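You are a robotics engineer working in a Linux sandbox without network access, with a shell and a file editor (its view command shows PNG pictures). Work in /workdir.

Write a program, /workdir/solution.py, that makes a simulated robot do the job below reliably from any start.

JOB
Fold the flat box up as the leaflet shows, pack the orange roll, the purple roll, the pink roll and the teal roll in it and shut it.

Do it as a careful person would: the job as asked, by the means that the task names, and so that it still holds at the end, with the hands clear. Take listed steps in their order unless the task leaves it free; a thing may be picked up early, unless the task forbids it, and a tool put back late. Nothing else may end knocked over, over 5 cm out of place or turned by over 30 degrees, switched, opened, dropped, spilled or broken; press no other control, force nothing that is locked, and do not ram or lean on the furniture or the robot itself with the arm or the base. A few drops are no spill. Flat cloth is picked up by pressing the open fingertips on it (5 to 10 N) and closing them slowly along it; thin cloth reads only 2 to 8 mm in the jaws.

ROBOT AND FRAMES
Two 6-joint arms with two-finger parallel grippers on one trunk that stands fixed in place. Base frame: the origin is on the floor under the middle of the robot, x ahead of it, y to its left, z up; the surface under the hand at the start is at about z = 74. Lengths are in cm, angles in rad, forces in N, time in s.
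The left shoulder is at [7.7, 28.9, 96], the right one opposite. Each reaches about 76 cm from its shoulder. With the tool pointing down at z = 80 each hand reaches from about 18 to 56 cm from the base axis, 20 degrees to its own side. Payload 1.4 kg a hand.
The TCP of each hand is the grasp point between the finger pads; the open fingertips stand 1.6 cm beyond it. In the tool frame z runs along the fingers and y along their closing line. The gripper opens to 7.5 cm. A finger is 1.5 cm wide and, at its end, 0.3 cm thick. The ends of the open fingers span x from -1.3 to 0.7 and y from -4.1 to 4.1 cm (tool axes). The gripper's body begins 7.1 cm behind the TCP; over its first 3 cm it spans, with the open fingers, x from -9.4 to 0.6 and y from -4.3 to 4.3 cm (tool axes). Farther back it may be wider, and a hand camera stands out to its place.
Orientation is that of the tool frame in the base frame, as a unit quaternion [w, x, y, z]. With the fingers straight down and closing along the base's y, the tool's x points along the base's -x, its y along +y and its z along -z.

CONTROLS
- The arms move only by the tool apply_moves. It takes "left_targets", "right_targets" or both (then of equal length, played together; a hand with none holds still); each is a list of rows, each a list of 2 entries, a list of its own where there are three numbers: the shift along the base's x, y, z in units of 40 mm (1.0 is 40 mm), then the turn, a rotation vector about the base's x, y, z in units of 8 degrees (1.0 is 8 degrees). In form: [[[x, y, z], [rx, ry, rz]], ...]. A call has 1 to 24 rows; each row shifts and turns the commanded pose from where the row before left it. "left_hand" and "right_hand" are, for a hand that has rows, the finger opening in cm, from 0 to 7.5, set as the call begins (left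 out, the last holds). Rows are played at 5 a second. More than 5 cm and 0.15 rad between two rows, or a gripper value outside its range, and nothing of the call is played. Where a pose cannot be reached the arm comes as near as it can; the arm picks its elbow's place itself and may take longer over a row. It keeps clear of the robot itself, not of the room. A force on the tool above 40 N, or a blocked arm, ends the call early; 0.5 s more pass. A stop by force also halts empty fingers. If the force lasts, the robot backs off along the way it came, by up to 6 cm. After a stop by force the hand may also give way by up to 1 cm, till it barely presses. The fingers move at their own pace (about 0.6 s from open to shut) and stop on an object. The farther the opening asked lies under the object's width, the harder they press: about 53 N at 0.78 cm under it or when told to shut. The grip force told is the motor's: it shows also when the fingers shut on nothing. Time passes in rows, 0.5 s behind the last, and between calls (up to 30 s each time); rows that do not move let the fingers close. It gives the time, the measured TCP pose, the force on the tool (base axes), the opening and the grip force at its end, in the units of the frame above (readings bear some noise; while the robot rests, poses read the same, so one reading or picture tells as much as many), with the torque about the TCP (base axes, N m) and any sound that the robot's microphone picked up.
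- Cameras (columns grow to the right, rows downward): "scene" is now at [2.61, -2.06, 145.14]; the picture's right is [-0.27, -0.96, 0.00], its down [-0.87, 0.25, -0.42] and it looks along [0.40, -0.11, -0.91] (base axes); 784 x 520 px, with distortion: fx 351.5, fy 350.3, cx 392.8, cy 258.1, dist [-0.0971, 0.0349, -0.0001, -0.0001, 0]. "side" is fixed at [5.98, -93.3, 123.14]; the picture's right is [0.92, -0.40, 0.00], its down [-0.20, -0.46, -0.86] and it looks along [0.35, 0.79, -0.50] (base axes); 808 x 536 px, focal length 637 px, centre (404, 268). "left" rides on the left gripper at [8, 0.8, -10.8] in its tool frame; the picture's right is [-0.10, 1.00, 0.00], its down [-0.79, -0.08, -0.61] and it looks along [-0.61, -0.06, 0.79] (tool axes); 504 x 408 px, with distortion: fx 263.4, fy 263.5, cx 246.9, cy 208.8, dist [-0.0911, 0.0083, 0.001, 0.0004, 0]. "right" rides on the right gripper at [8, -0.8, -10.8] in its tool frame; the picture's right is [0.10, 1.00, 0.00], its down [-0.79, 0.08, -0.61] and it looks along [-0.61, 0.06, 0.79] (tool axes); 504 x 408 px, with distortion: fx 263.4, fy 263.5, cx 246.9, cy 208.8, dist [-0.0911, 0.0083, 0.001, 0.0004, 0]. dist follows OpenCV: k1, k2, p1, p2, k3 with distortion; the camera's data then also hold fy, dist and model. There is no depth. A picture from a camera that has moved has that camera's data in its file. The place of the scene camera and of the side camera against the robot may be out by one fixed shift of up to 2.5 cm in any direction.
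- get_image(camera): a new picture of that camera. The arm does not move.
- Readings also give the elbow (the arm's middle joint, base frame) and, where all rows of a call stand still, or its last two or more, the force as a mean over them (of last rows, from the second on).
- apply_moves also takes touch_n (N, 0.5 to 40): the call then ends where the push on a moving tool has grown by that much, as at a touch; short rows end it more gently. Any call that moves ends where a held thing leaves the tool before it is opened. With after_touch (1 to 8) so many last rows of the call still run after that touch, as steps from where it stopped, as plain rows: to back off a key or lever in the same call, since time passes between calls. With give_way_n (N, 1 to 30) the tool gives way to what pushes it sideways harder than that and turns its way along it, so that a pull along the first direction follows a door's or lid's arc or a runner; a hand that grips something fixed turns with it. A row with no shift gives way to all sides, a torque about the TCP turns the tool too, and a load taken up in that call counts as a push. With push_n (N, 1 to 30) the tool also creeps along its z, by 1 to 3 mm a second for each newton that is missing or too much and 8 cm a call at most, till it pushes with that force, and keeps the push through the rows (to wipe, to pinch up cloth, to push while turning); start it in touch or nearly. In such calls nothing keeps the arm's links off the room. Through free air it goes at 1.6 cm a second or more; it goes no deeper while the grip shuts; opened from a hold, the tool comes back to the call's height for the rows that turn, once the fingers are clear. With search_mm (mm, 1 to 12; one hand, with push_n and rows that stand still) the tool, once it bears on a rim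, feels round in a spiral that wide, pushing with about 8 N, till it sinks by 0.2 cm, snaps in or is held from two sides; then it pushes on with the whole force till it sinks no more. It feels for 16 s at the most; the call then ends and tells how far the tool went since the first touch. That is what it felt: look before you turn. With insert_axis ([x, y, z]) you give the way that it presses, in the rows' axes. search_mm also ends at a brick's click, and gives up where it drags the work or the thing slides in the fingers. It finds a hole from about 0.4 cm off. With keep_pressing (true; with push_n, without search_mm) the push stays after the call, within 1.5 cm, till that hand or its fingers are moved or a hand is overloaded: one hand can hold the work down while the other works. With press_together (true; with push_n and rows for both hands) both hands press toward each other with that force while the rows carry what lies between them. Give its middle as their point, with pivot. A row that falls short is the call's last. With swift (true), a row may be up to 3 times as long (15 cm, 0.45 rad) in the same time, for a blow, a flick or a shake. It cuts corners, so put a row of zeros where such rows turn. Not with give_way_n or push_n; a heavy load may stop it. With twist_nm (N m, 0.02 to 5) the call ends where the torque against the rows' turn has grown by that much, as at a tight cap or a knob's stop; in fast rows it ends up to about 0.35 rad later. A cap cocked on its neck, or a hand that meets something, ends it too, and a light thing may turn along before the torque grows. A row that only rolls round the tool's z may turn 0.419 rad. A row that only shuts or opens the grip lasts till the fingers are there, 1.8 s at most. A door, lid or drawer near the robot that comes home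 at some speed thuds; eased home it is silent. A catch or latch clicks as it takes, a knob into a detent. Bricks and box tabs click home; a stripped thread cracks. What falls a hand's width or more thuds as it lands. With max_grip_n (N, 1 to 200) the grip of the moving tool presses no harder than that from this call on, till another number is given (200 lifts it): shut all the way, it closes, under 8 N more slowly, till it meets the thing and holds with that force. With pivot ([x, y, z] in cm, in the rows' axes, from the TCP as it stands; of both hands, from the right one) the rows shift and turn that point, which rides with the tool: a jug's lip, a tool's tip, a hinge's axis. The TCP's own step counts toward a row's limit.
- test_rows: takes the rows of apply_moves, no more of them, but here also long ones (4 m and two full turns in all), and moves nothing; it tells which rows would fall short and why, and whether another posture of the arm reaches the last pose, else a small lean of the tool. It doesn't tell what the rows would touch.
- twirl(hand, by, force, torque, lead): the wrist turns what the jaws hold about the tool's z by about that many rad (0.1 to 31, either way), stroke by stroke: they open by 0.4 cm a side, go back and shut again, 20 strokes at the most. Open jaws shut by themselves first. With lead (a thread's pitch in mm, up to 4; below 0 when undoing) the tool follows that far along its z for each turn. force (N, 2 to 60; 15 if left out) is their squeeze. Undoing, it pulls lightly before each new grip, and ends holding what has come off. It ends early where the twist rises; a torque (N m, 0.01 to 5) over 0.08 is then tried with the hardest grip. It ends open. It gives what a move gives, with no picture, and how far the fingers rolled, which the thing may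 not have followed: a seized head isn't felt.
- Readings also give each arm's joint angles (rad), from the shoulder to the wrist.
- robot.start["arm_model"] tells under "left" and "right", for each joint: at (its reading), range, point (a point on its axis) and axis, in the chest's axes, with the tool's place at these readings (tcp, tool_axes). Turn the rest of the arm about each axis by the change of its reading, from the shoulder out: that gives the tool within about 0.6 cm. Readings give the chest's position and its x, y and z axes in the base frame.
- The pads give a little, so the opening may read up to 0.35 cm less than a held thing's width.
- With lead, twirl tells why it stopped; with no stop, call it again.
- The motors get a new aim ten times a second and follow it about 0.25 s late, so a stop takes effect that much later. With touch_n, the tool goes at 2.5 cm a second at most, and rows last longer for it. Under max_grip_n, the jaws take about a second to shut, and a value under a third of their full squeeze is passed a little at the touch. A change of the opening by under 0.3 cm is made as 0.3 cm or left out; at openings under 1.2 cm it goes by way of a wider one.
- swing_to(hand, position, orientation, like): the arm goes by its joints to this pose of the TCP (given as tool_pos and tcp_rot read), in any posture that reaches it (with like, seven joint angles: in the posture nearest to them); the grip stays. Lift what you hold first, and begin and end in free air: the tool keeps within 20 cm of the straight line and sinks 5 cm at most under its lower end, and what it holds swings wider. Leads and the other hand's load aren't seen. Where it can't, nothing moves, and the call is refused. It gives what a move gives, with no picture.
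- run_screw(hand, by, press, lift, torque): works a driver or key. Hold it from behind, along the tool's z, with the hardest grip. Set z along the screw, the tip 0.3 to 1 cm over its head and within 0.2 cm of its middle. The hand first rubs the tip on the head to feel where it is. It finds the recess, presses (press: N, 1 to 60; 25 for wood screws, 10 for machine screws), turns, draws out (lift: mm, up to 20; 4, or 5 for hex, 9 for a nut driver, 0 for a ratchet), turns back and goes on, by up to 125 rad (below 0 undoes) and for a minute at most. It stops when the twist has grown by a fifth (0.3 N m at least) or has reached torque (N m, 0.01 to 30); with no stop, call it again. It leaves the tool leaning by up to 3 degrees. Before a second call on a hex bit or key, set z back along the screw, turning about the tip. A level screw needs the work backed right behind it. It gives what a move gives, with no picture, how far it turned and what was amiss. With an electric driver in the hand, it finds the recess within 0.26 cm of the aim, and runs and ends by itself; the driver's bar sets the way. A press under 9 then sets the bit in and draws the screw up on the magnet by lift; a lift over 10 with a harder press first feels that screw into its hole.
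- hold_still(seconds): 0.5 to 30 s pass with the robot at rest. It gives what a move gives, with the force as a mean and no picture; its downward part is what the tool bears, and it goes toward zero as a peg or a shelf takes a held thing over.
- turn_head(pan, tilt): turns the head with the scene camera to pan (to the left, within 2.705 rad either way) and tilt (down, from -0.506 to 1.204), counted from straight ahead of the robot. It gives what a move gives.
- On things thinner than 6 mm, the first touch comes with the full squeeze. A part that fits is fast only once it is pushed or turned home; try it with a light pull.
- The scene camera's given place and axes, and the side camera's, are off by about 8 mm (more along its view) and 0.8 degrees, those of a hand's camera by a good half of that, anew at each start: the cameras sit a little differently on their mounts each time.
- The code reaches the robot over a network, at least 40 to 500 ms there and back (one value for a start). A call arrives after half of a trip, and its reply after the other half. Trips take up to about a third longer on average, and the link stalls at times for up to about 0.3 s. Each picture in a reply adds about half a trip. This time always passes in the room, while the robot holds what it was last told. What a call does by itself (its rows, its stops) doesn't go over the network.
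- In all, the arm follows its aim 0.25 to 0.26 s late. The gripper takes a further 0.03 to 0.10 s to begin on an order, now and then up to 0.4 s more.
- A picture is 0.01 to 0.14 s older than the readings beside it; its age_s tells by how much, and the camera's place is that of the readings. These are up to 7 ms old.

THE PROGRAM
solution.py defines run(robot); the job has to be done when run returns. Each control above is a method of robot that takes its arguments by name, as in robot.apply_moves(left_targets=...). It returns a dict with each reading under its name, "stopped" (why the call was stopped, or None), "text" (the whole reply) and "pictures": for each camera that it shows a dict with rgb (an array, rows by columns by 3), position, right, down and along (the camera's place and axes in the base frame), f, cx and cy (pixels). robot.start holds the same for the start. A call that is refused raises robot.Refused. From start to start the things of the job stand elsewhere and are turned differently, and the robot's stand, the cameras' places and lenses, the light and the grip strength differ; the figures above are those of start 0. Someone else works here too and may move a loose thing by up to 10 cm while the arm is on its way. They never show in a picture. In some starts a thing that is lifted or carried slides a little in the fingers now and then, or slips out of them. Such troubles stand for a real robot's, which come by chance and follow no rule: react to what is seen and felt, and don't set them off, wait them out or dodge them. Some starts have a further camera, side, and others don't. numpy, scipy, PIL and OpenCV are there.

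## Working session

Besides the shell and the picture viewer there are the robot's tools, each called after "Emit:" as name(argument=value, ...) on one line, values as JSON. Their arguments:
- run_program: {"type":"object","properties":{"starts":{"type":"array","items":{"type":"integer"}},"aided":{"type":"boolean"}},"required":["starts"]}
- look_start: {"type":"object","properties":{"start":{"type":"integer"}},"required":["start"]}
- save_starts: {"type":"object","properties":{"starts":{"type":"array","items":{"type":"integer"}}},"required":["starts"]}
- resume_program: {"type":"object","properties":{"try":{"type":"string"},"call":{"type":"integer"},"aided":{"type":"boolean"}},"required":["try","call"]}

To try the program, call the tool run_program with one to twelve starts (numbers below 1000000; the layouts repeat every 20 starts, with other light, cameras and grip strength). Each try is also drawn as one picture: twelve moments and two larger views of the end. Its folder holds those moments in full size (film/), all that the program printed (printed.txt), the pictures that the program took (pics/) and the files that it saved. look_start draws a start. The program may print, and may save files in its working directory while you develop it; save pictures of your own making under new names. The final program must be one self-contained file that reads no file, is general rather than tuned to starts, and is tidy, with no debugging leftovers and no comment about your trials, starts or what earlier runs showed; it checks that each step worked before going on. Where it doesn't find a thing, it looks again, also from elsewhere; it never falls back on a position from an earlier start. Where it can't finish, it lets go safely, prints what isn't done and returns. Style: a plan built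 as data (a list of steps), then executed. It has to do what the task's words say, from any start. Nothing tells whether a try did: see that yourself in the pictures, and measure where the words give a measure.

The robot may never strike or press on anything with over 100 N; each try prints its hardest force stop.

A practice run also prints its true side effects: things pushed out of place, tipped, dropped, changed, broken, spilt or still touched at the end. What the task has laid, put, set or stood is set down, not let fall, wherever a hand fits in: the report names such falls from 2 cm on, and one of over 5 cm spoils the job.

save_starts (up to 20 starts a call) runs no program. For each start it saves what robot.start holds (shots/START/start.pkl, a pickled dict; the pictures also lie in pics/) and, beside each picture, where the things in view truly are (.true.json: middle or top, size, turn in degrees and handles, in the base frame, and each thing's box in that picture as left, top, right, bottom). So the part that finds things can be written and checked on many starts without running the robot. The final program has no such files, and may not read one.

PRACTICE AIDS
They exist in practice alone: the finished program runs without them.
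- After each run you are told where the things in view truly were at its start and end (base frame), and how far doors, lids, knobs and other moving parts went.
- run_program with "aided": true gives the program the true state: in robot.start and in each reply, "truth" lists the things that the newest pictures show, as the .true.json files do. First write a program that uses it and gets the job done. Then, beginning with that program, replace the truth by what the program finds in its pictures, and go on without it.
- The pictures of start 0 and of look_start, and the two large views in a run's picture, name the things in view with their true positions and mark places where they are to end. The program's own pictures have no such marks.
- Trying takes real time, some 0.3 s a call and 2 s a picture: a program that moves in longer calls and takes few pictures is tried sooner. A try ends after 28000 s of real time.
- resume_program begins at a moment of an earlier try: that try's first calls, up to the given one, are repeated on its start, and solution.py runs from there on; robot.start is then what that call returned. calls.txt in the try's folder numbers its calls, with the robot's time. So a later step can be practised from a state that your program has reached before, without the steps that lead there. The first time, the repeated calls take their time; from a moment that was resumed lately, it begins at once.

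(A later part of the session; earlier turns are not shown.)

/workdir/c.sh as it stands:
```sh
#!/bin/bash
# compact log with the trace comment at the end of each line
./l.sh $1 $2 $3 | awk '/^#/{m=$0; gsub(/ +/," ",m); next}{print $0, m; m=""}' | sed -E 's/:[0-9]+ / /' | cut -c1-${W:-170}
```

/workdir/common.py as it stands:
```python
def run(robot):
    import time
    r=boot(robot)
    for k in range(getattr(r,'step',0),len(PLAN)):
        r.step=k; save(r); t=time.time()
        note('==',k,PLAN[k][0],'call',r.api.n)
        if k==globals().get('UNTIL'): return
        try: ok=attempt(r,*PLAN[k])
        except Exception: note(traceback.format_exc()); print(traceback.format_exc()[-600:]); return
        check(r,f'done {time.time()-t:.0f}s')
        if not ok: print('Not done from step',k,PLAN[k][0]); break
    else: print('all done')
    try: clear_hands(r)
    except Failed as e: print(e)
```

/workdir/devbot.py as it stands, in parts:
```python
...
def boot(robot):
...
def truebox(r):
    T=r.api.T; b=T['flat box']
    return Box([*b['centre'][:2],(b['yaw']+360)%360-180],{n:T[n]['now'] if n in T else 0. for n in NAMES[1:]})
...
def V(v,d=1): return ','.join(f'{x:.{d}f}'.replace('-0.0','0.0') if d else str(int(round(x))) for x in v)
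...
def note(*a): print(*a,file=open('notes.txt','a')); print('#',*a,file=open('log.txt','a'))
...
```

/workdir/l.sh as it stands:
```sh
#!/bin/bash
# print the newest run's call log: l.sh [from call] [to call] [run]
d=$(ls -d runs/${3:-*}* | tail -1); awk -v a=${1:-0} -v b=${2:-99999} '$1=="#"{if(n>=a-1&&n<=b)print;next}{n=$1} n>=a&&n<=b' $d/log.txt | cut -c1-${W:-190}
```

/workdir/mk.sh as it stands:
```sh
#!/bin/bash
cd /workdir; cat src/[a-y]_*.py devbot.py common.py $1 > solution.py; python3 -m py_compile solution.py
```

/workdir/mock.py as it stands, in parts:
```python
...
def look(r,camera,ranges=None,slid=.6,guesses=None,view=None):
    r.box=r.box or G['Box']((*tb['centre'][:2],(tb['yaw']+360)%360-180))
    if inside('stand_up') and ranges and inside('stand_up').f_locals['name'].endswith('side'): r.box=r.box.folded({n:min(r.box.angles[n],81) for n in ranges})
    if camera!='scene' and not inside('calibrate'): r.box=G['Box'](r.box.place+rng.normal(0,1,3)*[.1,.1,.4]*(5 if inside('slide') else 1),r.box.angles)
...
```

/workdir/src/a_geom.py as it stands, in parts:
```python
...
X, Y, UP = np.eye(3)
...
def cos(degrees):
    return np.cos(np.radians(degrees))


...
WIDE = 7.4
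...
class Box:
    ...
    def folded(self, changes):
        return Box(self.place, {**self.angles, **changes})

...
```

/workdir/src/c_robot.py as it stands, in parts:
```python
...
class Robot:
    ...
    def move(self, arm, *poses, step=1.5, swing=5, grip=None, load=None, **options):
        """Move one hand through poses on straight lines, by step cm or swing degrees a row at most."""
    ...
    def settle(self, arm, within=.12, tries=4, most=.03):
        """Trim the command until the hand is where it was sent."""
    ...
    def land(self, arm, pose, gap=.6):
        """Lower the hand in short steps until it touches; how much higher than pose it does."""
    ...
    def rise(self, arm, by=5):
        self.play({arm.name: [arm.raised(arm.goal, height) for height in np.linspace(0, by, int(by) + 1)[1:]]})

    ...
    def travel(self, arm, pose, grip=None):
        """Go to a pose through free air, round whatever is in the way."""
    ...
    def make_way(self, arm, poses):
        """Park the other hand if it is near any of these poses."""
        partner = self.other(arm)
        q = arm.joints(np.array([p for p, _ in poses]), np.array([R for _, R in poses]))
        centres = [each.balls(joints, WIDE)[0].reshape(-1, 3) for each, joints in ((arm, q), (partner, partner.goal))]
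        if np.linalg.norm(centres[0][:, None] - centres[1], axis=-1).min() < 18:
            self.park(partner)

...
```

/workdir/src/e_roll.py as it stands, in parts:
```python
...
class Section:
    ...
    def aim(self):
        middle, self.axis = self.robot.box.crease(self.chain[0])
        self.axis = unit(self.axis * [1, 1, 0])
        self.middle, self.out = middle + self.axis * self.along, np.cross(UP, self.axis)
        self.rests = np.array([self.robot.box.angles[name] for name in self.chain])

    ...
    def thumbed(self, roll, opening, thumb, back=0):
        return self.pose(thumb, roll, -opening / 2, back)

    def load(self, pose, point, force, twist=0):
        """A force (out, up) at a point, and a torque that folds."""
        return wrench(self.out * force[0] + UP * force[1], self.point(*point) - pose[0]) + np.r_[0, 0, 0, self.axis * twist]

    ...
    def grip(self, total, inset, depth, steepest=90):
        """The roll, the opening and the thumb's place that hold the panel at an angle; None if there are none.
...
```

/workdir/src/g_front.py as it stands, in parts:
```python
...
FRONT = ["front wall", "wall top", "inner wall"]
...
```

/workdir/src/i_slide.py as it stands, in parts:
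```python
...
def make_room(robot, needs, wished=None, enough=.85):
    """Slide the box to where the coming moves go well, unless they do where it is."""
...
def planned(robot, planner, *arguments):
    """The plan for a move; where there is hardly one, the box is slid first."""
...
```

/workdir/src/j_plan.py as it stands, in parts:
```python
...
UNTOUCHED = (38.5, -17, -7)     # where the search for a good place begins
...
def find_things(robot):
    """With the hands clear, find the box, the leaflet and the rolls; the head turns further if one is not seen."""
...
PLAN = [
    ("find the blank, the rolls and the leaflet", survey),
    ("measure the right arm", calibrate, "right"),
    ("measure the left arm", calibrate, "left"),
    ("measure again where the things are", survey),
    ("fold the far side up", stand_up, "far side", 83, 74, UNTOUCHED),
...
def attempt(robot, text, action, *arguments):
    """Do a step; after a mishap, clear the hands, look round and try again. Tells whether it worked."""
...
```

```bash
cd /workdir; f(){ ./c.sh $1 $2 $3 | sed -E 's/ T[-0-9,]+//g; s/ d[0-9./]+//' | grep -vE "^[0-9]+ (travel|rise|settle)" | cut -c1-150; }; f 33 102 099_start4; echo; f 552 607 099_start4
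```

```text
33 plant_thumb R7 e0.0,0.2,-0.1 r1,0,0 F0,0,2 o7.5g0 |  
35 land R3 e0.0,0.0,0.0 r0,0,0 F0,-1,1 o7.5g0 |  
36 land R2 e0.0,0.0,0.1 r0,0,0 F-1,0,3 o7.5g0 |  
37 land R2 e0.0,0.0,0.4 r0,0,0 F0,1,5 o7.5g0 |  
38 land R2 e0.0,-0.1,0.7 r0,0,0 F-1,1,6 o7.5g0 |  
39 plant_thumb R4 e0.5,0.0,0.0 r0,-1,0 F4,0,0 o6.3g0 |  
40 plant_thumb R4 e0.7,0.1,0.1 r0,-2,0 F1,0,10 o6.3g0 |  
41 plant_thumb R4 e1.0,0.1,0.3 r0,-3,0 F-1,0,22 o6.2g0 |  
42 fold R4 e1.2,0.1,0.3 r0,-3,0 F4,0,20 o5.5g17 |  
43 fold R2 e0.6,0.1,0.0 r1,-2,-1 F4,0,19 o5.5g16 | fs10 # total 0 roll -3 opening 6.60 wider -0.87 inset 2.67
44 fold R2 e0.7,0.1,0.1 r1,-2,0 F4,0,20 o5.4g17 | fs19 # total 10 roll 4 opening 5.77 wider -0.07 inset 1.87
45 fold R2 e-0.2,0.2,-0.4 r1,0,0 F3,1,14 o2.6g0 | fs7 # total 20 roll 10 opening 5.63 wider 0.01 inset 1.80
46 lift_thumb R3 e0.4,0.0,-0.3 r0,-1,0 F-1,2,12 o7.3g0 |  B32.1,-15.2,23.0 # total 30 roll 17 opening 5.51 wider -2.62 inset 1.80
47 lift_thumb R4 e0.2,-0.1,-0.4 r0,0,0 F-2,0,0 o7.3g0 |  B32.1,-15.2,24.0 
51 plant_thumb R7 e0.0,0.2,0.1 r0,0,0 F2,0,2 o7.3g0 |  # look right 196/210 0.4,0.2,-0.1 0.1,-0.1,-0.2 [129]
52 land R3 e0.1,0.2,0.2 r0,0,0 F0,0,2 o7.3g0 |  
53 land R2 e0.0,0.2,0.2 r0,0,0 F0,0,1 o7.3g0 |  
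54 land R2 e0.0,0.2,0.2 r0,0,0 F0,0,4 o7.3g0 |  
55 land R2 e0.1,0.2,0.5 r0,0,0 F-1,0,6 o7.3g0 |  
56 plant_thumb R4 e0.3,0.3,0.0 r1,-1,0 F2,0,0 o6.4g0 |  
57 plant_thumb R4 e0.5,0.3,0.0 r1,-1,0 F1,0,9 o6.4g0 |  
58 plant_thumb R4 e0.8,0.3,0.3 r1,-2,0 F-1,0,20 o6.4g0 |  
59 fold R4 e0.6,0.3,0.2 r1,-2,0 F4,1,20 o6.2g8 |  
60 fold R2 e0.5,0.5,-0.1 r1,-2,0 F4,0,13 o5.6g5 | fs17 # total 4 roll -1 opening 6.59 wider -0.11 inset 2.67
61 fold R2 e1.1,0.6,0.3 r2,-3,1 F5,0,18 o5.1g9 | fs25 B31.8,-15.4,24.0 # total 14 roll 5 opening 6.43 wider -0.58 inset 2.56
62 fold R2 e0.2,0.6,-0.2 r2,-1,0 F3,0,14 o3.7g0 | fs9 B31.3,-15.6,24.0 # total 24 roll 11 opening 5.76 wider -0.43 inset 1.98
63 lift_thumb R3 e0.5,0.4,-0.1 r1,-1,0 F-1,1,12 o7.3g0 |  # total 34 roll 19 opening 5.20 wider -1.27 inset 1.55
64 lift_thumb R4 e0.4,0.3,-0.2 r1,0,0 F-1,1,2 o7.4g0 |  
68 plant_thumb R7 e0.0,0.1,0.1 r0,0,0 F0,-1,2 o7.4g0 |  # look right 154/162 1.0,0.3,0.0 0.1,-0.1,-0.9 [100]
69 land R3 e0.2,0.1,0.1 r0,0,0 F0,-1,2 o7.4g0 |  
70 land R2 e0.1,0.1,0.2 r0,0,0 F1,0,2 o7.4g0 |  
71 land R2 e0.0,0.1,0.2 r0,0,0 F0,-1,3 o7.4g0 |  
72 land R2 e0.1,0.1,0.5 r0,0,0 F-1,0,6 o7.4g0 |  
73 land R2 e0.1,0.1,0.8 r0,0,0 F-1,1,7 o7.4g0 |  
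74 plant_thumb R4 e0.6,0.2,0.0 r1,-1,0 F5,0,1 o6.5g0 |  
75 plant_thumb R4 e0.7,0.2,0.1 r0,-2,0 F2,-1,9 o6.4g0 |  
76 plant_thumb R4 e0.8,0.2,0.3 r0,-2,0 F2,-1,20 o6.4g0 |  
77 fold R4 e0.6,0.2,0.3 r1,-2,0 F4,0,20 o6.1g12 |  
78 fold R2 e0.4,0.2,0.1 r1,-1,0 F3,0,21 o6.0g7 | fs20 # total 7 roll -1 opening 6.58 wider -0.21 inset 2.67
79 fold R2 e0.5,0.2,0.0 r1,-2,0 F3,-1,17 o4.7g6 |  B30.5,-15.9,25.0 # total 17 roll 5 opening 6.31 wider -0.03 inset 2.46
80 lift_thumb R3 e1.6,0.4,0.2 r1,-4,0 F4,0,9 o7.4g0 | fs10 B30.3,-16.1,26.0 # total 27 roll 10 opening 6.17 wider -1.19 inset 2.44
81 lift_thumb R4 e0.5,0.0,0.0 r0,-2,0 F3,0,-1 o7.4g0 |  B30.0,-16.3,26.0 
87 plant_thumb R7 e0.1,0.1,0.1 r0,0,0 F0,0,1 o7.4g0 |  # look right 211/235 0.2,0.4,0.0 -0.3,-0.2,0.2 [134]
88 land R3 e0.1,0.1,0.2 r0,0,0 F0,1,1 o7.4g0 |  
89 land R2 e0.1,0.1,0.1 r0,0,0 F0,0,2 o7.4g0 |  
90 land R2 e0.1,0.1,0.2 r0,0,0 F-1,2,1 o7.4g0 |  
91 land R2 e0.2,0.1,0.4 r1,0,0 F1,0,3 o7.4g0 |  
92 land R2 e0.2,0.1,0.7 r1,0,0 F-1,0,5 o7.4g0 |  
93 land R2 e0.2,0.1,1.0 r1,0,0 F-1,-1,7 o7.4g0 |  
94 plant_thumb R4 e0.6,0.0,0.0 r1,-1,0 F4,0,-1 o6.5g0 |  
95 plant_thumb R4 e0.6,-0.1,0.0 r0,-2,0 F1,-1,8 o6.5g0 |  
96 plant_thumb R4 e1.0,0.0,0.3 r0,-2,0 F3,-1,20 o6.5g0 |  
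97 fold R4 e0.7,0.0,0.2 r0,-2,0 F4,0,20 o6.1g10 |  
98 fold R2 e0.6,-0.1,0.2 r0,-2,0 F4,0,20 o5.7g7 | fs21 # total 7 roll -1 opening 6.58 wider -0.24 inset 2.67
99 fold R2 e0.6,-0.1,-0.1 r-1,-2,0 F3,1,14 o4.2g6 | fs19 B29.3,-16.8,26.0 # total 17 roll 5 opening 6.28 wider -0.29 inset 2.43
100 lift_thumb R3 e0.8,-0.3,-0.1 r-1,-2,0 F-1,0,6 o7.4g0 | fs11 B28.7,-17.2,26.0 # total 27 roll 11 opening 5.88 wider -1.40 inset 2.15
101 lift_thumb R4 e0.4,-0.1,-0.1 r0,-1,0 F0,1,-2 o7.4g0 |  

555 plant_thumb R7 e-0.2,0.0,0.3 r0,0,0 F0,0,1 o7.4g0 |  # look right 113/140 0.2,-0.3,-0.1 0.0,0.2,0.9 [67]
557 land R3 e-0.1,0.2,0.1 r0,0,0 F0,0,2 o7.4g0 |  
558 land R2 e-0.1,0.2,0.1 r0,0,0 F1,1,3 o7.4g0 |  
559 land R2 e-0.1,0.2,0.4 r0,0,0 F-1,0,4 o7.4g0 |  
560 land R2 e-0.1,0.2,0.6 r0,0,0 F0,-1,5 o7.4g0 |  
561 land R2 e-0.2,0.2,1.0 r0,0,0 F-1,-1,6 o7.4g0 |  
562 plant_thumb R4 e0.0,0.5,0.0 r1,0,0 F2,2,0 o6.3g0 |  
563 plant_thumb R4 e0.2,0.8,0.2 r2,0,0 F3,1,10 o6.3g0 |  
564 plant_thumb R4 e0.1,0.9,0.3 r3,0,0 F1,0,20 o6.3g0 |  
565 fold R4 e0.4,0.7,0.3 r3,0,0 F3,2,20 o5.9g17 |  
566 fold R2 e0.3,0.5,0.2 r2,-1,0 F1,3,21 o5.9g17 | wt5 iw5 # total 0 roll -3 opening 6.59 wider -0.42 inset 2.19
567 fold R2 e0.4,0.7,0.1 r2,-2,0 F1,3,20 o5.0g0 | wt1 iw0 # total 10 roll 4 opening 6.14 wider -0.03 inset 1.77
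568 lift_thumb R3 e-0.1,0.9,-0.1 r3,-1,1 F-1,2,10 o7.4g0 |  # total 20 roll 10 opening 6.04 wider -0.80 inset 1.74
569 lift_thumb R4 e-0.1,0.7,-0.1 r2,0,1 F0,1,0 o7.4g0 |  
574 plant_thumb R7 e-0.1,-0.2,0.3 r0,0,0 F1,-1,0 o7.4g0 |  # look right 124/153 0.5,0.1,-0.1 0.1,0.2,-0.2 [73]
576 land R3 e-0.1,-0.1,-0.1 r0,0,0 F0,0,1 o7.4g0 |  
577 land R2 e-0.1,-0.1,0.1 r0,0,0 F0,0,5 o7.4g0 |  
578 land R2 e-0.1,-0.1,0.4 r0,0,0 F-1,-1,7 o7.4g0 |  
579 plant_thumb R4 e0.1,0.1,0.0 r0,0,0 F2,2,-1 o6.5g0 |  
580 plant_thumb R4 e0.2,0.2,0.1 r1,-1,1 F2,0,9 o6.5g0 |  
581 plant_thumb R4 e0.3,0.5,0.2 r2,-1,0 F2,-2,20 o6.5g0 |  
582 fold R4 e0.4,0.8,0.3 r3,-1,0 F2,3,20 o5.8g16 |  
583 fold R2 e0.5,0.3,0.1 r1,-2,0 F1,3,20 o5.7g18 | wt5 iw4 # total 0 roll -3 opening 6.59 wider -0.54 inset 2.19
584 fold R2 e0.4,0.8,0.0 r2,-2,0 F1,3,19 o4.8g8 | wt9 iw9 B37.3,-19.8,-8.0 # total 10 roll 4 opening 6.02 wider -0.03 inset 1.65
585 lift_thumb R3 e0.2,1.3,-0.1 r4,-1,0 F0,2,10 o7.4g0 | wt1 iw-0 # total 20 roll 10 opening 5.92 wider -0.89 inset 1.62
586 lift_thumb R4 e-0.5,0.4,-0.2 r2,0,0 F1,-1,-1 o7.4g0 |  B37.2,-20.1,-8.0 
591 plant_thumb R7 e-0.2,-0.1,0.2 r0,0,0 F-1,0,2 o7.4g0 |  # look right 121/149 0.4,0.2,-0.1 0.1,0.2,-0.2 [71]
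596 land R3 e0.0,0.0,0.0 r0,0,0 F0,1,2 o7.4g0 |  
597 land R2 e0.0,0.0,0.1 r0,0,0 F0,0,4 o7.4g0 |  
598 land R2 e0.0,-0.1,0.3 r0,0,0 F0,-1,6 o7.4g0 |  
599 plant_thumb R4 e0.2,0.3,0.0 r1,-1,0 F3,4,0 o6.5g1 |  
600 plant_thumb R4 e0.2,0.4,0.1 r1,-1,0 F2,1,10 o6.5g0 |  
601 plant_thumb R4 e0.1,0.6,0.2 r3,0,0 F1,-2,20 o6.5g0 |  
602 fold R4 e0.2,0.6,0.2 r3,0,0 F1,3,20 o6.1g16 |  
603 fold R2 e0.4,0.5,0.2 r2,-1,0 F2,4,20 o6.1g18 | wt5 iw5 # total 0 roll -3 opening 6.59 wider -0.22 inset 2.19
604 fold R2 e0.4,0.7,0.1 r2,-2,0 F1,4,20 o5.2g0 | wt1 iw0 # total 10 roll 4 opening 6.34 wider -0.00 inset 1.97
605 lift_thumb R3 e0.3,0.9,-0.1 r2,-1,0 F2,3,10 o7.3g0 |  B37.2,-20.2,-7.0 # total 20 roll 10 opening 6.27 wider -0.80 inset 1.97
606 lift_thumb R4 e-0.4,0.4,-0.2 r1,0,1 F1,1,-2 o7.4g0 |  
```

```bash
cd /workdir; f(){ ./c.sh $1 $2 $3 | sed -E 's/ d[0-9./]+//' | grep -vE "^[0-9]+ (travel|rise|settle|lift_th)" | cut -c1-110; }; f 36 45 099_start4; f 54 62 099_start4; f 559 567 099_start4; echo; f 35 44 099_start9;  f 54 63 099_start9; echo; grep -E "fold [a-z]|stuck|^thumb|==" runs/099_start0/notes.txt | cut -c1-70 | head -70
```

```text
36 land R2 e0.0,0.0,0.1 r0,0,0 F-1,0,3 T4,-9,8 o7.5g0 |  
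37 land R2 e0.0,0.0,0.4 r0,0,0 F0,1,5 T10,-14,5 o7.5g0 |  
38 land R2 e0.0,-0.1,0.7 r0,0,0 F-1,1,6 T12,-18,7 o7.5g0 |  
39 plant_thumb R4 e0.5,0.0,0.0 r0,-1,0 F4,0,0 T5,-4,-1 o6.3g0 |  
40 plant_thumb R4 e0.7,0.1,0.1 r0,-2,0 F1,0,10 T9,-32,5 o6.3g0 |  
41 plant_thumb R4 e1.0,0.1,0.3 r0,-3,0 F-1,0,22 T15,-63,10 o6.2g0 |  
42 fold R4 e1.2,0.1,0.3 r0,-3,0 F4,0,20 T-3,53,-6 o5.5g17 |  
43 fold R2 e0.6,0.1,0.0 r1,-2,-1 F4,0,19 T4,71,-3 o5.5g16 | fs10 # total 0 roll -3 opening 6.60 wider -0.87 in
44 fold R2 e0.7,0.1,0.1 r1,-2,0 F4,0,20 T1,66,0 o5.4g17 | fs19 # total 10 roll 4 opening 5.77 wider -0.07 inse
45 fold R2 e-0.2,0.2,-0.4 r1,0,0 F3,1,14 T-5,4,-1 o2.6g0 | fs7 # total 20 roll 10 opening 5.63 wider 0.01 inse
54 land R2 e0.0,0.2,0.2 r0,0,0 F0,0,4 T3,-8,-6 o7.3g0 |  
55 land R2 e0.1,0.2,0.5 r0,0,0 F-1,0,6 T3,-19,-1 o7.3g0 |  
56 plant_thumb R4 e0.3,0.3,0.0 r1,-1,0 F2,0,0 T2,-5,-1 o6.4g0 |  
57 plant_thumb R4 e0.5,0.3,0.0 r1,-1,0 F1,0,9 T-7,-30,-5 o6.4g0 |  
58 plant_thumb R4 e0.8,0.3,0.3 r1,-2,0 F-1,0,20 T-2,-46,8 o6.4g0 |  
59 fold R4 e0.6,0.3,0.2 r1,-2,0 F4,1,20 T-13,58,0 o6.2g8 |  
60 fold R2 e0.5,0.5,-0.1 r1,-2,0 F4,0,13 T-3,50,-1 o5.6g5 | fs17 # total 4 roll -1 opening 6.59 wider -0.11 in
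61 fold R2 e1.1,0.6,0.3 r2,-3,1 F5,0,18 T1,55,10 o5.1g9 | fs25 B31.8,-15.4,24.0 # total 14 roll 5 opening 6.43
62 fold R2 e0.2,0.6,-0.2 r2,-1,0 F3,0,14 T0,13,3 o3.7g0 | fs9 B31.3,-15.6,24.0 # total 24 roll 11 opening 5.76
559 land R2 e-0.1,0.2,0.4 r0,0,0 F-1,0,4 T4,-3,-1 o7.4g0 |  
560 land R2 e-0.1,0.2,0.6 r0,0,0 F0,-1,5 T12,0,-2 o7.4g0 |  
561 land R2 e-0.2,0.2,1.0 r0,0,0 F-1,-1,6 T12,-2,-2 o7.4g0 |  
562 plant_thumb R4 e0.0,0.5,0.0 r1,0,0 F2,2,0 T1,1,-1 o6.3g0 |  
563 plant_thumb R4 e0.2,0.8,0.2 r2,0,0 F3,1,10 T31,-8,-5 o6.3g0 |  
564 plant_thumb R4 e0.1,0.9,0.3 r3,0,0 F1,0,20 T15,-9,9 o6.3g0 |  
565 fold R4 e0.4,0.7,0.3 r3,0,0 F3,2,20 T-51,5,2 o5.9g17 |  
566 fold R2 e0.3,0.5,0.2 r2,-1,0 F1,3,21 T-67,-1,-6 o5.9g17 | wt5 iw5 # total 0 roll -3 opening 6.59 wider -0.
567 fold R2 e0.4,0.7,0.1 r2,-2,0 F1,3,20 T-48,-2,-9 o5.0g0 | wt1 iw0 # total 10 roll 4 opening 6.14 wider -0.0

35 land R2 e-0.2,0.0,0.4 r0,0,0 F0,0,5 T-3,-11,6 o7.5g0 |  
36 land R2 e-0.2,0.0,0.7 r0,0,0 F0,0,5 T-1,-15,-3 o7.5g0 |  
37 land R2 e-0.1,0.0,1.1 r0,0,0 F-1,0,7 T-4,-20,2 o7.5g0 |  
38 plant_thumb R4 e0.4,0.0,0.0 r0,-1,0 F4,0,0 T5,-2,7 o6.4g0 |  
39 plant_thumb R4 e0.3,0.0,0.0 r0,-1,0 F-1,2,9 T0,-25,2 o6.4g0 |  
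40 plant_thumb R2 e0.9,0.0,0.5 r0,-3,0 F2,2,16 T12,-46,-3 o6.3g0 |  
41 plant_thumb R2 e0.9,0.0,0.6 r0,-3,0 F-1,0,21 T11,-60,-5 o6.3g0 |  
42 fold R2 e1.6,-0.1,0.3 r0,-4,0 F0,0,17 T12,-35,1 o4.3g0 |  
43 fold R2 e2.3,-0.1,0.4 r0,-6,0 F2,0,18 T21,-12,3 o2.4g3 |  B43.6,-13.4,10.0 
44 fold R2 e1.2,0.1,0.1 r0,-3,0 F3,1,18 T8,-2,1 o0.0g40 |  B43.7,-13.4,9.0 # total 0 roll -3 opening 6.60 wide
54 land R2 e-0.1,0.1,0.1 r0,0,0 F0,0,4 T-3,-11,-3 o7.4g0 |  
55 land R2 e-0.1,0.0,0.4 r0,0,0 F-1,-2,5 T-6,-13,0 o7.4g0 |  
56 land R2 e0.0,0.0,0.8 r0,-1,0 F1,-1,6 T-11,-21,-2 o7.4g0 |  
57 plant_thumb R4 e0.4,0.1,0.0 r0,-1,0 F3,1,0 T0,-6,5 o6.3g0 |  B41.2,-14.0,9.0 
58 plant_thumb R4 e0.5,0.0,0.0 r0,-1,0 F1,-1,7 T-1,-23,0 o6.3g0 |  
59 plant_thumb R4 e0.9,0.1,0.5 r0,-3,0 F-2,1,21 T-7,-62,-6 o6.2g0 |  
60 fold R2 e1.0,0.1,0.4 r0,-3,0 F1,0,20 T-5,57,9 o5.8g21 |  
61 fold R2 e1.0,0.1,0.4 r0,-3,0 F2,-1,21 T5,53,7 o5.8g20 |  
62 fold R2 e0.6,0.1,0.3 r1,-2,0 F4,0,20 T-3,70,7 o5.7g18 | fs10 # total 0 roll -3 opening 6.60 wider -0.60 ins
63 fold R2 e-0.2,-0.1,-0.1 r0,0,0 F1,0,15 T6,20,-2 o3.5g0 | fs4 # total 10 roll 4 opening 5.97 wider -0.01 ins

== 0 find the blank, the rolls and the leaflet call 0
== 1 measure the right arm call 5
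== 2 measure the left arm call 15
== 3 measure again where the things are call 23
== 4 fold the far side up call 28
thumb ['far side'] right -1.5 0 -1 38.0 rest 0 inset 2.7 depth 0.0
49 fold fs8/10 B30,-25,5 d0.0,-0.2,-0.5
thumb ['far side'] right -1.5 0 -1 38.0 rest 10 inset 2.7 depth 0.5
68 fold fs19/16 B28,-25,8 d-1.9,-0.6,2.8
thumb ['far side'] right 3 10 1 38.0 rest 69 inset 4.5 depth 2.4
thumb ['far side'] right 3 10 1 38.0 rest 80 inset 5.1 depth 2.4
== 5 fold the near side up call 141
thumb ['near side'] right 0 0 1 38.0 rest 0 inset 2.7 depth 0.0
211 fold ns18/16 B38,-21,-5 d1.0,-1.0,-1.2
thumb ['near side'] right 0 0 1 38.0 rest 69 inset 4.6 depth 2.4
thumb ['near side'] right 0 0 1 38.0 rest 78 inset 5.0 depth 2.4
== 6 fold the far back ear in call 279
== 7 fold the far front ear in call 310
== 8 fold the near front ear in call 343
== 9 fold the near back ear in call 372
== 10 fold the front wall up call 387
thumb ['wall top', 'inner wall'] right -1.5 0 1 38.0 rest 0 inset 2.2 
423 fold wt3/4 iw-1/4 B37,-23,-3 d0.4,-1.4,-0.1
thumb ['wall top', 'inner wall'] right -1.5 0 1 38.0 rest 8 inset 2.2 
444 fold wt15/13 iw3/13 B37,-23,-3 d0.6,-0.5,-0.5
== 11 roll the inner wall in and lock its tabs call 510
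== 12 fold the far wing in call 629
thumb ['far wing'] right 0 0 1 38.0 rest 0 inset 3.5 depth 0.0
653 fold fwg10/16 B38,-17,-11 d-0.4,0.2,0.8
thumb ['far wing'] right 0 0 1 38.0 rest 72 inset 4.6 depth 1.9
== 13 fold the near wing in call 708
thumb ['near wing'] right 3 0 1 38.0 rest 0 inset 3.5 depth 0.0
728 fold nwg11/10 B38,-17,-10 d-0.4,0.3,-0.6
thumb ['near wing'] right 0 10 1 38.0 rest 10 inset 3.5 depth 0.4
751 fold nwg34/33 B38,-17,-10 d-0.1,0.1,0.0
thumb ['near wing'] right 0 0 1 38.0 rest 68 inset 4.6 depth 1.9
== 14 fold the flap in and the back wall up call 797
thumb ['flap'] right 0 0 -1 38.0 rest 0 inset 3.5 depth 0.0
818 fold flap19/16 B38,-15,-9 d0.4,1.4,0.0
== 15 pack the orange roll call 852
== 16 pack the purple roll call 876
== 17 pack the pink roll call 896
== 18 pack the teal roll call 912
== 19 see that all rolls lie at their places call 937
== 20 shut the lid call 937
```

```bash
cd /workdir; cp -r src old/src_ctx17
cat > e43.py <<'E'
RESUME=""
def bearing(cut): return cut.arm.felt[3:]@cut.axis/max(cut.arm.felt[2],5)
def fold2(robot,chain,S,inward,bounded,P=22,goal_total=42):
    cut=planned(robot,plan_thumb,chain); arm=cut.arm; width=cut.widths.sum()
    inset=WIDE-.5-width; depth=0
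    roll,opening,thumb=cut.grip(cut.rests.sum(),inset,depth); roll-=1.5
    robot.make_way(arm,[cut.thumbed(roll,WIDE,thumb,7),cut.thumbed(cut.steepest,opening,thumb)])
    robot.travel(arm,cut.thumbed(roll,WIDE,thumb,7),WIDE)
    robot.look(arm.name); cut.aim()
    robot.move(arm,cut.thumbed(roll,WIDE,thumb,1.2),step=1,wait=1); robot.settle(arm,.25)
    cut.middle+=UP*robot.land(arm,cut.thumbed(roll,WIDE,thumb))
    down=cut.thumbed(roll,WIDE,thumb)
    for share in(.1,.5,1): robot.move(arm,down,load=cut.load(down,thumb,(0,-P*share)),wait=3)
    out=[f'{bearing(cut):.1f}']; extra=0
    while bearing(cut)>-1.2 and extra<6:
        extra+=1; down=cut.thumbed(roll+extra,WIDE,thumb)
        robot.move(arm,down,load=cut.load(down,thumb,(0,-P)),wait=1); out.append(f'{bearing(cut):.1f}')
    extra-=1.5
    down=cut.thumbed(roll+1.5+extra,opening,thumb)
    robot.move(arm,down,load=cut.load(down,thumb,(-inward,-P)),grip=opening-.7 if bounded else 0,squeeze=S,wait=6)
    b0=truebox(robot).place
    def say(roll):
        t=truebox(robot); out.append(f'| {roll:.0f}:{"+".join("%.0f"%t.angles[n] for n in chain)} o{arm.opening:.2f} g{arm.squeeze:.0f} F{arm.felt[:3]@cut.out:.0f},{arm.felt[2]:.0f} c{bearing(cut):.1f}'+(f' b{(t.place-b0)[:2]@cut.out[:2]:.1f}' if np.abs(t.place-b0)[:2].max()>.15 else ''))
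    say(roll); squash=.015*S
    inset+=np.clip(arm.opening+squash-opening,-.8,.3); reached=0
    for total in np.arange(7,goal_total+1,7.):
        g=cut.grip(total,inset,depth,cut.steepest)
        if not g: break
        roll,opening,thumb=g; goal=cut.thumbed(roll+extra,opening,thumb)
        try: robot.move(arm,goal,swing=2.4,load=cut.load(goal,thumb,(-inward,-P),25),grip=min(opening,arm.opening)-.4 if bounded else None)
        except Stopped: break
        say(roll); wider=arm.opening+squash-opening
        if wider<-.9 or inset<.3: break
        if wider<0: inset+=wider/cos(roll); cut.middle+=cut.out*wider/cos(roll)
        reached=total
    robot.move(arm,grip=arm.opening+.3,load=.5*arm.load,wait=3); robot.move(arm,load=.05*arm.load,wait=3); robot.rise(arm)
    t=truebox(robot); robot.box=robot.box.folded({n:t.angles[n] for n in chain})
    note('TEST',chain[-1],arm.name[0],f'S{S} in{inward} b{bounded} P{P}','rest',*("%.0f"%t.angles[n] for n in chain),'B'+V(t.place,0),*out)
VARS=[(7,4,0),(4.5,5,0),(12,4,1)]
def run(robot):
    r=boot(robot)
    for k in range(3): attempt(r,*PLAN[k])
    k=int(abs(truebox(r).place[0]*10))
    for i,chain in enumerate([['far side'],['near side'],FRONT[1:],['far wing'],['near wing'],['flap']]):
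        try:
            make_room(r,[({},plan_thumb,chain)],UNTOUCHED)
            fold2(r,chain,*VARS[(i+k)%3])
        except Failed as e: note('FAILED',e); find_things(r)
E
./mk.sh e43.py
```

```text
(no output)
```

Emit:
run_program(starts=[4,9,18,17], aided=true)

```text
start 4: the program ran to its end; ended at 349 s after 188 calls; force stops 0; side effects: none; picture: runs/100_start4/film.png
truly, at the start (base frame, cm): flat box middle [32.6, -15.0, 74.1], turned -157.0 degrees; orange roll middle [31.0, 20.2, 75.5], turned -141.0 degrees; flat box inside top [32.6, -15.2, 74.3], turned -157.0 degrees; purple roll middle [30.8, 11.6, 75.5], turned -106.0 degrees; pink roll middle [39.6, 20.1, 75.5], turned -71.0 degrees; teal roll middle [39.4, 11.5, 75.5], turned -36.0 degrees; label roll tray middle [35.2, 15.8, 74.6], turned -91.0 degrees; flat box inner wall middle [26.6, -1.1, 74.1], turned to 0.0 degrees (shut 90.0, open 0.0); flat box front wall middle [28.4, -5.3, 74.1], turned to -0.0 degrees (shut 90.0, open 0.0); flat box wall top middle [27.5, -3.1, 74.1], turned to 0.0 degrees (shut 90.0, open 0.0); flat box right front ear middle [19.1, -9.1, 74.1], turned to 0.0 degrees (shut 90.0, open 0.0); flat box left front ear middle [37.7, -1.2, 74.1], turned to 0.0 degrees (shut 90.0, open 0.0); flat box right side middle [23.3, -19.0, 74.1], turned to 0.0 degrees (shut 90.0, open 0.0); flat box left side middle [41.9, -11.1, 74.1], turned to 0.0 degrees (shut 90.0, open 0.0); flat box back wall middle [36.7, -24.8, 74.1], turned to -0.0 degrees (shut 90.0, open 0.0); flat box right back ear middle [27.4, -28.7, 74.1], turned to 0.0 degrees (shut 90.0, open 0.0)
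truly, at the end (base frame, cm): flat box middle [37.6, -16.2, 74.2], turned 179.0 degrees; orange roll middle [31.0, 20.2, 75.5], turned -141.0 degrees; flat box inside top [37.6, -16.4, 74.3], turned 179.0 degrees; purple roll middle [30.8, 11.6, 75.5], turned -106.0 degrees; pink roll middle [39.6, 20.1, 75.5], turned -71.0 degrees; teal roll middle [39.4, 11.5, 75.5], turned -36.0 degrees; flat box lid flap middle [37.0, -46.6, 74.3], turned to 5.3 degrees (shut 90.0, open 0.0); flat box lid middle [37.2, -36.9, 74.1], turned to 0.0 degrees (shut 90.0, open 0.0); flat box right lid wing middle [28.0, -37.0, 74.2], turned to 0.6 degrees (shut 90.0, open 0.0); flat box left lid wing middle [46.4, -37.3, 74.2], turned to 0.2 degrees (shut 90.0, open 0.0); flat box back wall middle [37.4, -26.8, 74.2], turned to -0.0 degrees (shut 90.0, open 0.0); flat box right back ear middle [27.3, -26.5, 74.2], turned to 0.0 degrees (shut 90.0, open 0.0); flat box left back ear middle [47.5, -26.9, 74.2], turned to 0.0 degrees (shut 90.0, open 0.0); flat box right side middle [27.5, -16.0, 74.2], turned to 0.0 degrees (shut 90.0, open 0.0); flat box left side middle [47.7, -16.4, 74.2], turned to 0.0 degrees (shut 90.0, open 0.0); label roll tray middle [35.2, 15.8, 74.6], turned -91.0 degrees
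truly, parts that move: flat box inner wall turns from 90 (shut) to 0 (open) degrees: 0 at the start, -1.3 to 14.1 on the way, -1.3 at the end; flat box front wall turns from 90 (shut) to 0 (open) degrees: -0 at the start, -0 to -0 on the way, 0 at the end; flat box wall top turns from 90 (shut) to 0 (open) degrees: 0 at the start, -0.1 to 17 on the way, 3.8 at the end; flat box right front ear turns from 90 (shut) to 0 (open) degrees: 0 at the start, 0 to 0 on the way, 0 at the end; flat box left front ear turns from 90 (shut) to 0 (open) degrees: 0 at the start, 0 to 0 on the way, 0 at the end; flat box right side turns from 90 (shut) to 0 (open) degrees: 0 at the start, 0 to 6.3 on the way, 0 at the end; flat box left side turns from 90 (shut) to 0 (open) degrees: 0 at the start, 0 to 8.2 on the way, 0 at the end; flat box back wall turns from 90 (shut) to 0 (open) degrees: -0 at the start, -0.1 to -0 on the way, -0 at the end

start 9: the program ran to its end; ended at 289 s after 163 calls; force stops 0; side effects: none; picture: runs/100_start9/film.png
truly, at the start (base frame, cm): flat box middle [43.9, -13.4, 74.1], turned -170.0 degrees; orange roll middle [41.6, 24.7, 75.5], turned -147.0 degrees; flat box inside top [43.9, -13.5, 74.3], turned -170.0 degrees; purple roll middle [40.5, 16.2, 75.5], turned -112.0 degrees; pink roll middle [50.1, 23.7, 75.5], turned -77.0 degrees; teal roll middle [49.1, 15.1, 75.5], turned -42.0 degrees; flat box right front ear middle [32.1, -4.5, 74.1], turned to 0.0 degrees (shut 90.0, open 0.0); flat box right side middle [33.9, -15.1, 74.1], turned to 0.0 degrees (shut 90.0, open 0.0); flat box front wall middle [42.1, -2.9, 74.1], turned to -0.0 degrees (shut 90.0, open 0.0); flat box wall top middle [41.7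, -0.6, 74.1], turned to 0.0 degrees (shut 90.0, open 0.0); flat box inner wall middle [41.3, 1.6, 74.1], turned to 0.0 degrees (shut 90.0, open 0.0); label roll tray middle [45.3, 19.9, 74.6], turned -97.0 degrees; flat box right back ear middle [35.7, -25.5, 74.1], turned to 0.0 degrees (shut 90.0, open 0.0); flat box left front ear middle [52.0, -1.1, 74.1], turned to 0.0 degrees (shut 90.0, open 0.0); flat box back wall middle [45.7, -23.8, 74.1], turned to -0.0 degrees (shut 90.0, open 0.0); flat box left side middle [53.9, -11.7, 74.1], turned to 0.0 degrees (shut 90.0, open 0.0)
truly, at the end (base frame, cm): flat box middle [44.0, -13.3, 74.2], turned -170.0 degrees; orange roll middle [41.6, 24.7, 75.5], turned -147.0 degrees; flat box inside top [44.0, -13.5, 74.3], turned -170.0 degrees; purple roll middle [40.5, 16.2, 75.5], turned -112.0 degrees; pink roll middle [50.1, 23.7, 75.5], turned -77.0 degrees; teal roll middle [49.1, 15.1, 75.5], turned -42.0 degrees; flat box lid flap middle [49.1, -43.2, 74.2], turned to 0.6 degrees (shut 90.0, open 0.0); flat box lid middle [47.5, -33.7, 74.1], turned to 0.0 degrees (shut 90.0, open 0.0); flat box right lid wing middle [38.5, -35.5, 74.2], turned to 1.2 degrees (shut 90.0, open 0.0); flat box left lid wing middle [56.5, -32.4, 74.2], turned to 0.1 degrees (shut 90.0, open 0.0); flat box back wall middle [45.8, -23.8, 74.2], turned to -0.0 degrees (shut 90.0, open 0.0); flat box right back ear middle [35.8, -25.4, 74.2], turned to 0.0 degrees (shut 90.0, open 0.0); flat box left back ear middle [55.7, -22.0, 74.2], turned to 0.0 degrees (shut 90.0, open 0.0); flat box right side middle [34.0, -15.0, 74.2], turned to 0.0 degrees (shut 90.0, open 0.0); flat box left side middle [53.9, -11.6, 74.2], turned to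 0.0 degrees (shut 90.0, open 0.0); door lever middle [13.9, 67.2, 102.1], turned to -0.0 degrees (shut 0.0, open 40.0)
truly, parts that move: flat box right front ear turns from 90 (shut) to 0 (open) degrees: 0 at the start, 0 to 0.1 on the way, 0.1 at the end; flat box right side turns from 90 (shut) to 0 (open) degrees: 0 at the start, 0 to 5.1 on the way, 0 at the end; flat box front wall turns from 90 (shut) to 0 (open) degrees: -0 at the start, -0 to -0 on the way, 0 at the end; flat box wall top turns from 90 (shut) to 0 (open) degrees: 0 at the start, 0 to 13.3 on the way, 2.2 at the end; flat box inner wall turns from 90 (shut) to 0 (open) degrees: 0 at the start, -0.9 to 12.4 on the way, -0.9 at the end; flat box right back ear turns from 90 (shut) to 0 (open) degrees: 0 at the start, 0 to 0 on the way, 0 at the end; flat box left front ear turns from 90 (shut) to 0 (open) degrees: 0 at the start, 0 to 0 on the way, 0 at the end; flat box back wall turns from 90 (shut) to 0 (open) degrees: -0 at the start, -0.1 to -0 on the way, -0 at the end

start 18: the program ran to its end; ended at 304 s after 184 calls; force stops 0; side effects: none; picture: runs/100_start18/film.png
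truly, at the start (base frame, cm): flat box middle [39.5, -10.4, 74.1], turned 173.0 degrees; orange roll middle [35.6, 22.7, 75.5], turned -141.0 degrees; flat box inside top [39.4, -10.5, 74.3], turned 173.0 degrees; purple roll middle [35.4, 14.1, 75.5], turned -106.0 degrees; pink roll middle [44.2, 22.6, 75.5], turned -71.0 degrees; teal roll middle [44.0, 14.0, 75.5], turned -36.0 degrees; flat box right side middle [29.4, -9.2, 74.1], turned to 0.0 degrees (shut 90.0, open 0.0); flat box right front ear middle [30.7, 1.5, 74.1], turned to 0.0 degrees (shut 90.0, open 0.0); label roll tray middle [39.8, 18.4, 74.6], turned -91.0 degrees; flat box right back ear middle [28.2, -19.7, 74.1], turned to 0.0 degrees (shut 90.0, open 0.0); flat box front wall middle [40.7, 0.2, 74.1], turned to -0.0 degrees (shut 90.0, open 0.0); flat box wall top middle [40.9, 2.5, 74.1], turned to 0.0 degrees (shut 90.0, open 0.0); flat box back wall middle [38.2, -20.9, 74.1], turned to -0.0 degrees (shut 90.0, open 0.0); flat box inner wall middle [41.2, 4.7, 74.1], turned to 0.0 degrees (shut 90.0, open 0.0); flat box right lid wing middle [27.9, -30.2, 74.1], turned to 0.0 degrees (shut 90.0, open 0.0); flat box left side middle [49.5, -11.5, 74.1], turned to 0.0 degrees (shut 90.0, open 0.0)
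truly, at the end (base frame, cm): flat box middle [38.2, -15.7, 74.2], turned 173.0 degrees; orange roll middle [35.6, 22.7, 75.5], turned -141.0 degrees; flat box inside top [38.1, -15.9, 74.3], turned 173.0 degrees; purple roll middle [35.4, 14.1, 75.5], turned -106.0 degrees; pink roll middle [44.2, 22.6, 75.5], turned -71.0 degrees; teal roll middle [44.0, 14.0, 75.5], turned -36.0 degrees; flat box lid flap middle [34.6, -45.9, 74.2], turned to 1.2 degrees (shut 90.0, open 0.0); flat box lid middle [35.7, -36.3, 74.1], turned to 0.0 degrees (shut 90.0, open 0.0); flat box right lid wing middle [26.6, -35.5, 74.2], turned to 0.8 degrees (shut 90.0, open 0.0); flat box left lid wing middle [44.8, -37.7, 74.2], turned to 3.8 degrees (shut 90.0, open 0.0); flat box back wall middle [36.9, -26.3, 74.2], turned to -0.0 degrees (shut 90.0, open 0.0); flat box right back ear middle [26.9, -25.0, 74.2], turned to 0.0 degrees (shut 90.0, open 0.0); flat box left back ear middle [46.9, -27.4, 74.2], turned to 0.0 degrees (shut 90.0, open 0.0); flat box right side middle [28.1, -14.5, 74.2], turned to 0.0 degrees (shut 90.0, open 0.0); flat box left side middle [48.2, -16.9, 74.2], turned to 0.0 degrees (shut 90.0, open 0.0); label roll tray middle [39.8, 18.4, 74.6], turned -91.0 degrees
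truly, parts that move: flat box right side turns from 90 (shut) to 0 (open) degrees: 0 at the start, 0 to 11.3 on the way, 0 at the end; flat box right front ear turns from 90 (shut) to 0 (open) degrees: 0 at the start, 0 to 0 on the way, 0 at the end; flat box right back ear turns from 90 (shut) to 0 (open) degrees: 0 at the start, 0 to 0 on the way, 0 at the end; flat box front wall turns from 90 (shut) to 0 (open) degrees: -0 at the start, -0 to -0 on the way, 0 at the end; flat box wall top turns from 90 (shut) to 0 (open) degrees: 0 at the start, 0 to 10.2 on the way, 0.2 at the end; flat box back wall turns from 90 (shut) to 0 (open) degrees: -0 at the start, -0.1 to -0 on the way, -0 at the end; flat box inner wall turns from 90 (shut) to 0 (open) degrees: 0 at the start, -0.1 to 9.1 on the way, -0.1 at the end; flat box right lid wing turns from 90 (shut) to 0 (open) degrees: 0 at the start, 0 to 15.9 on the way, 0.8 at the end

start 17: the program ran to its end; ended at 271 s after 155 calls; force stops 0; side effects: none; picture: runs/100_start17/film.png
truly, at the start (base frame, cm): flat box middle [43.0, -21.0, 74.1], turned -173.0 degrees; orange roll middle [40.7, 11.8, 75.5], turned -140.0 degrees; flat box inside top [43.0, -21.2, 74.3], turned -173.0 degrees; purple roll middle [40.7, 3.2, 75.5], turned -105.0 degrees; pink roll middle [49.3, 11.8, 75.5], turned -70.0 degrees; teal roll middle [49.3, 3.2, 75.5], turned -35.0 degrees; door lever middle [13.9, 57.2, 102.1], turned to -0.0 degrees (shut 0.0, open 40.0); flat box right side middle [32.9, -22.3, 74.1], turned to 0.0 degrees (shut 90.0, open 0.0); flat box right front ear middle [31.6, -11.6, 74.1], turned to 0.0 degrees (shut 90.0, open 0.0); flat box front wall middle [41.7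, -10.5, 74.1], turned to -0.0 degrees (shut 90.0, open 0.0); flat box right back ear middle [34.3, -32.7, 74.1], turned to 0.0 degrees (shut 90.0, open 0.0); flat box wall top middle [41.4, -8.2, 74.1], turned to 0.0 degrees (shut 90.0, open 0.0); flat box inner wall middle [41.1, -6.0, 74.1], turned to 0.0 degrees (shut 90.0, open 0.0); flat box back wall middle [44.3, -31.6, 74.1], turned to -0.0 degrees (shut 90.0, open 0.0); flat box left side middle [53.0, -19.8, 74.1], turned to 0.0 degrees (shut 90.0, open 0.0); flat box left front ear middle [51.7, -9.1, 74.1], turned to 0.0 degrees (shut 90.0, open 0.0)
truly, at the end (base frame, cm): flat box middle [43.0, -20.9, 74.2], turned -173.0 degrees; orange roll middle [40.7, 11.8, 75.5], turned -140.0 degrees; flat box inside top [43.0, -21.1, 74.3], turned -173.0 degrees; purple roll middle [40.7, 3.2, 75.5], turned -105.0 degrees; pink roll middle [49.3, 11.8, 75.5], turned -70.0 degrees; teal roll middle [49.3, 3.2, 75.5], turned -35.0 degrees; flat box lid flap middle [46.7, -51.1, 74.2], turned to 0.3 degrees (shut 90.0, open 0.0); flat box lid middle [45.5, -41.5, 74.1], turned to 0.0 degrees (shut 90.0, open 0.0); flat box right lid wing middle [36.5, -42.9, 74.2], turned to 0.5 degrees (shut 90.0, open 0.0); flat box left lid wing middle [54.7, -40.6, 74.2], turned to 0.6 degrees (shut 90.0, open 0.0); flat box back wall middle [44.3, -31.5, 74.2], turned to -0.0 degrees (shut 90.0, open 0.0); flat box right back ear middle [34.3, -32.6, 74.3], turned to 0.0 degrees (shut 90.0, open 0.0); flat box left back ear middle [54.3, -30.1, 74.2], turned to 0.0 degrees (shut 90.0, open 0.0); door lever middle [13.9, 57.2, 102.1], turned to -0.0 degrees (shut 0.0, open 40.0); flat box right side middle [33.0, -22.1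, 74.3], turned to 4.7 degrees (shut 90.0, open 0.0); flat box left side middle [53.0, -19.7, 74.2], turned to 0.0 degrees (shut 90.0, open 0.0)
truly, parts that move: door lever turns from 0 (shut) to 40 (open) degrees: -0 at the start, -0 to -0 on the way, -0 at the end; flat box right side turns from 90 (shut) to 0 (open) degrees: 0 at the start, 0 to 20.9 on the way, 4.7 at the end; flat box right front ear turns from 90 (shut) to 0 (open) degrees: 0 at the start, 0 to 0 on the way, -0 at the end; flat box front wall turns from 90 (shut) to 0 (open) degrees: -0 at the start, -0 to -0 on the way, 0 at the end; flat box right back ear turns from 90 (shut) to 0 (open) degrees: 0 at the start, 0 to 0 on the way, 0 at the end; flat box wall top turns from 90 (shut) to 0 (open) degrees: 0 at the start, 0 to 12.8 on the way, 0.1 at the end; flat box inner wall turns from 90 (shut) to 0 (open) degrees: 0 at the start, 0 to 11.4 on the way, 0 at the end; flat box back wall turns from 90 (shut) to 0 (open) degrees: -0 at the start, -0.1 to -0 on the way, -0 at the end
```

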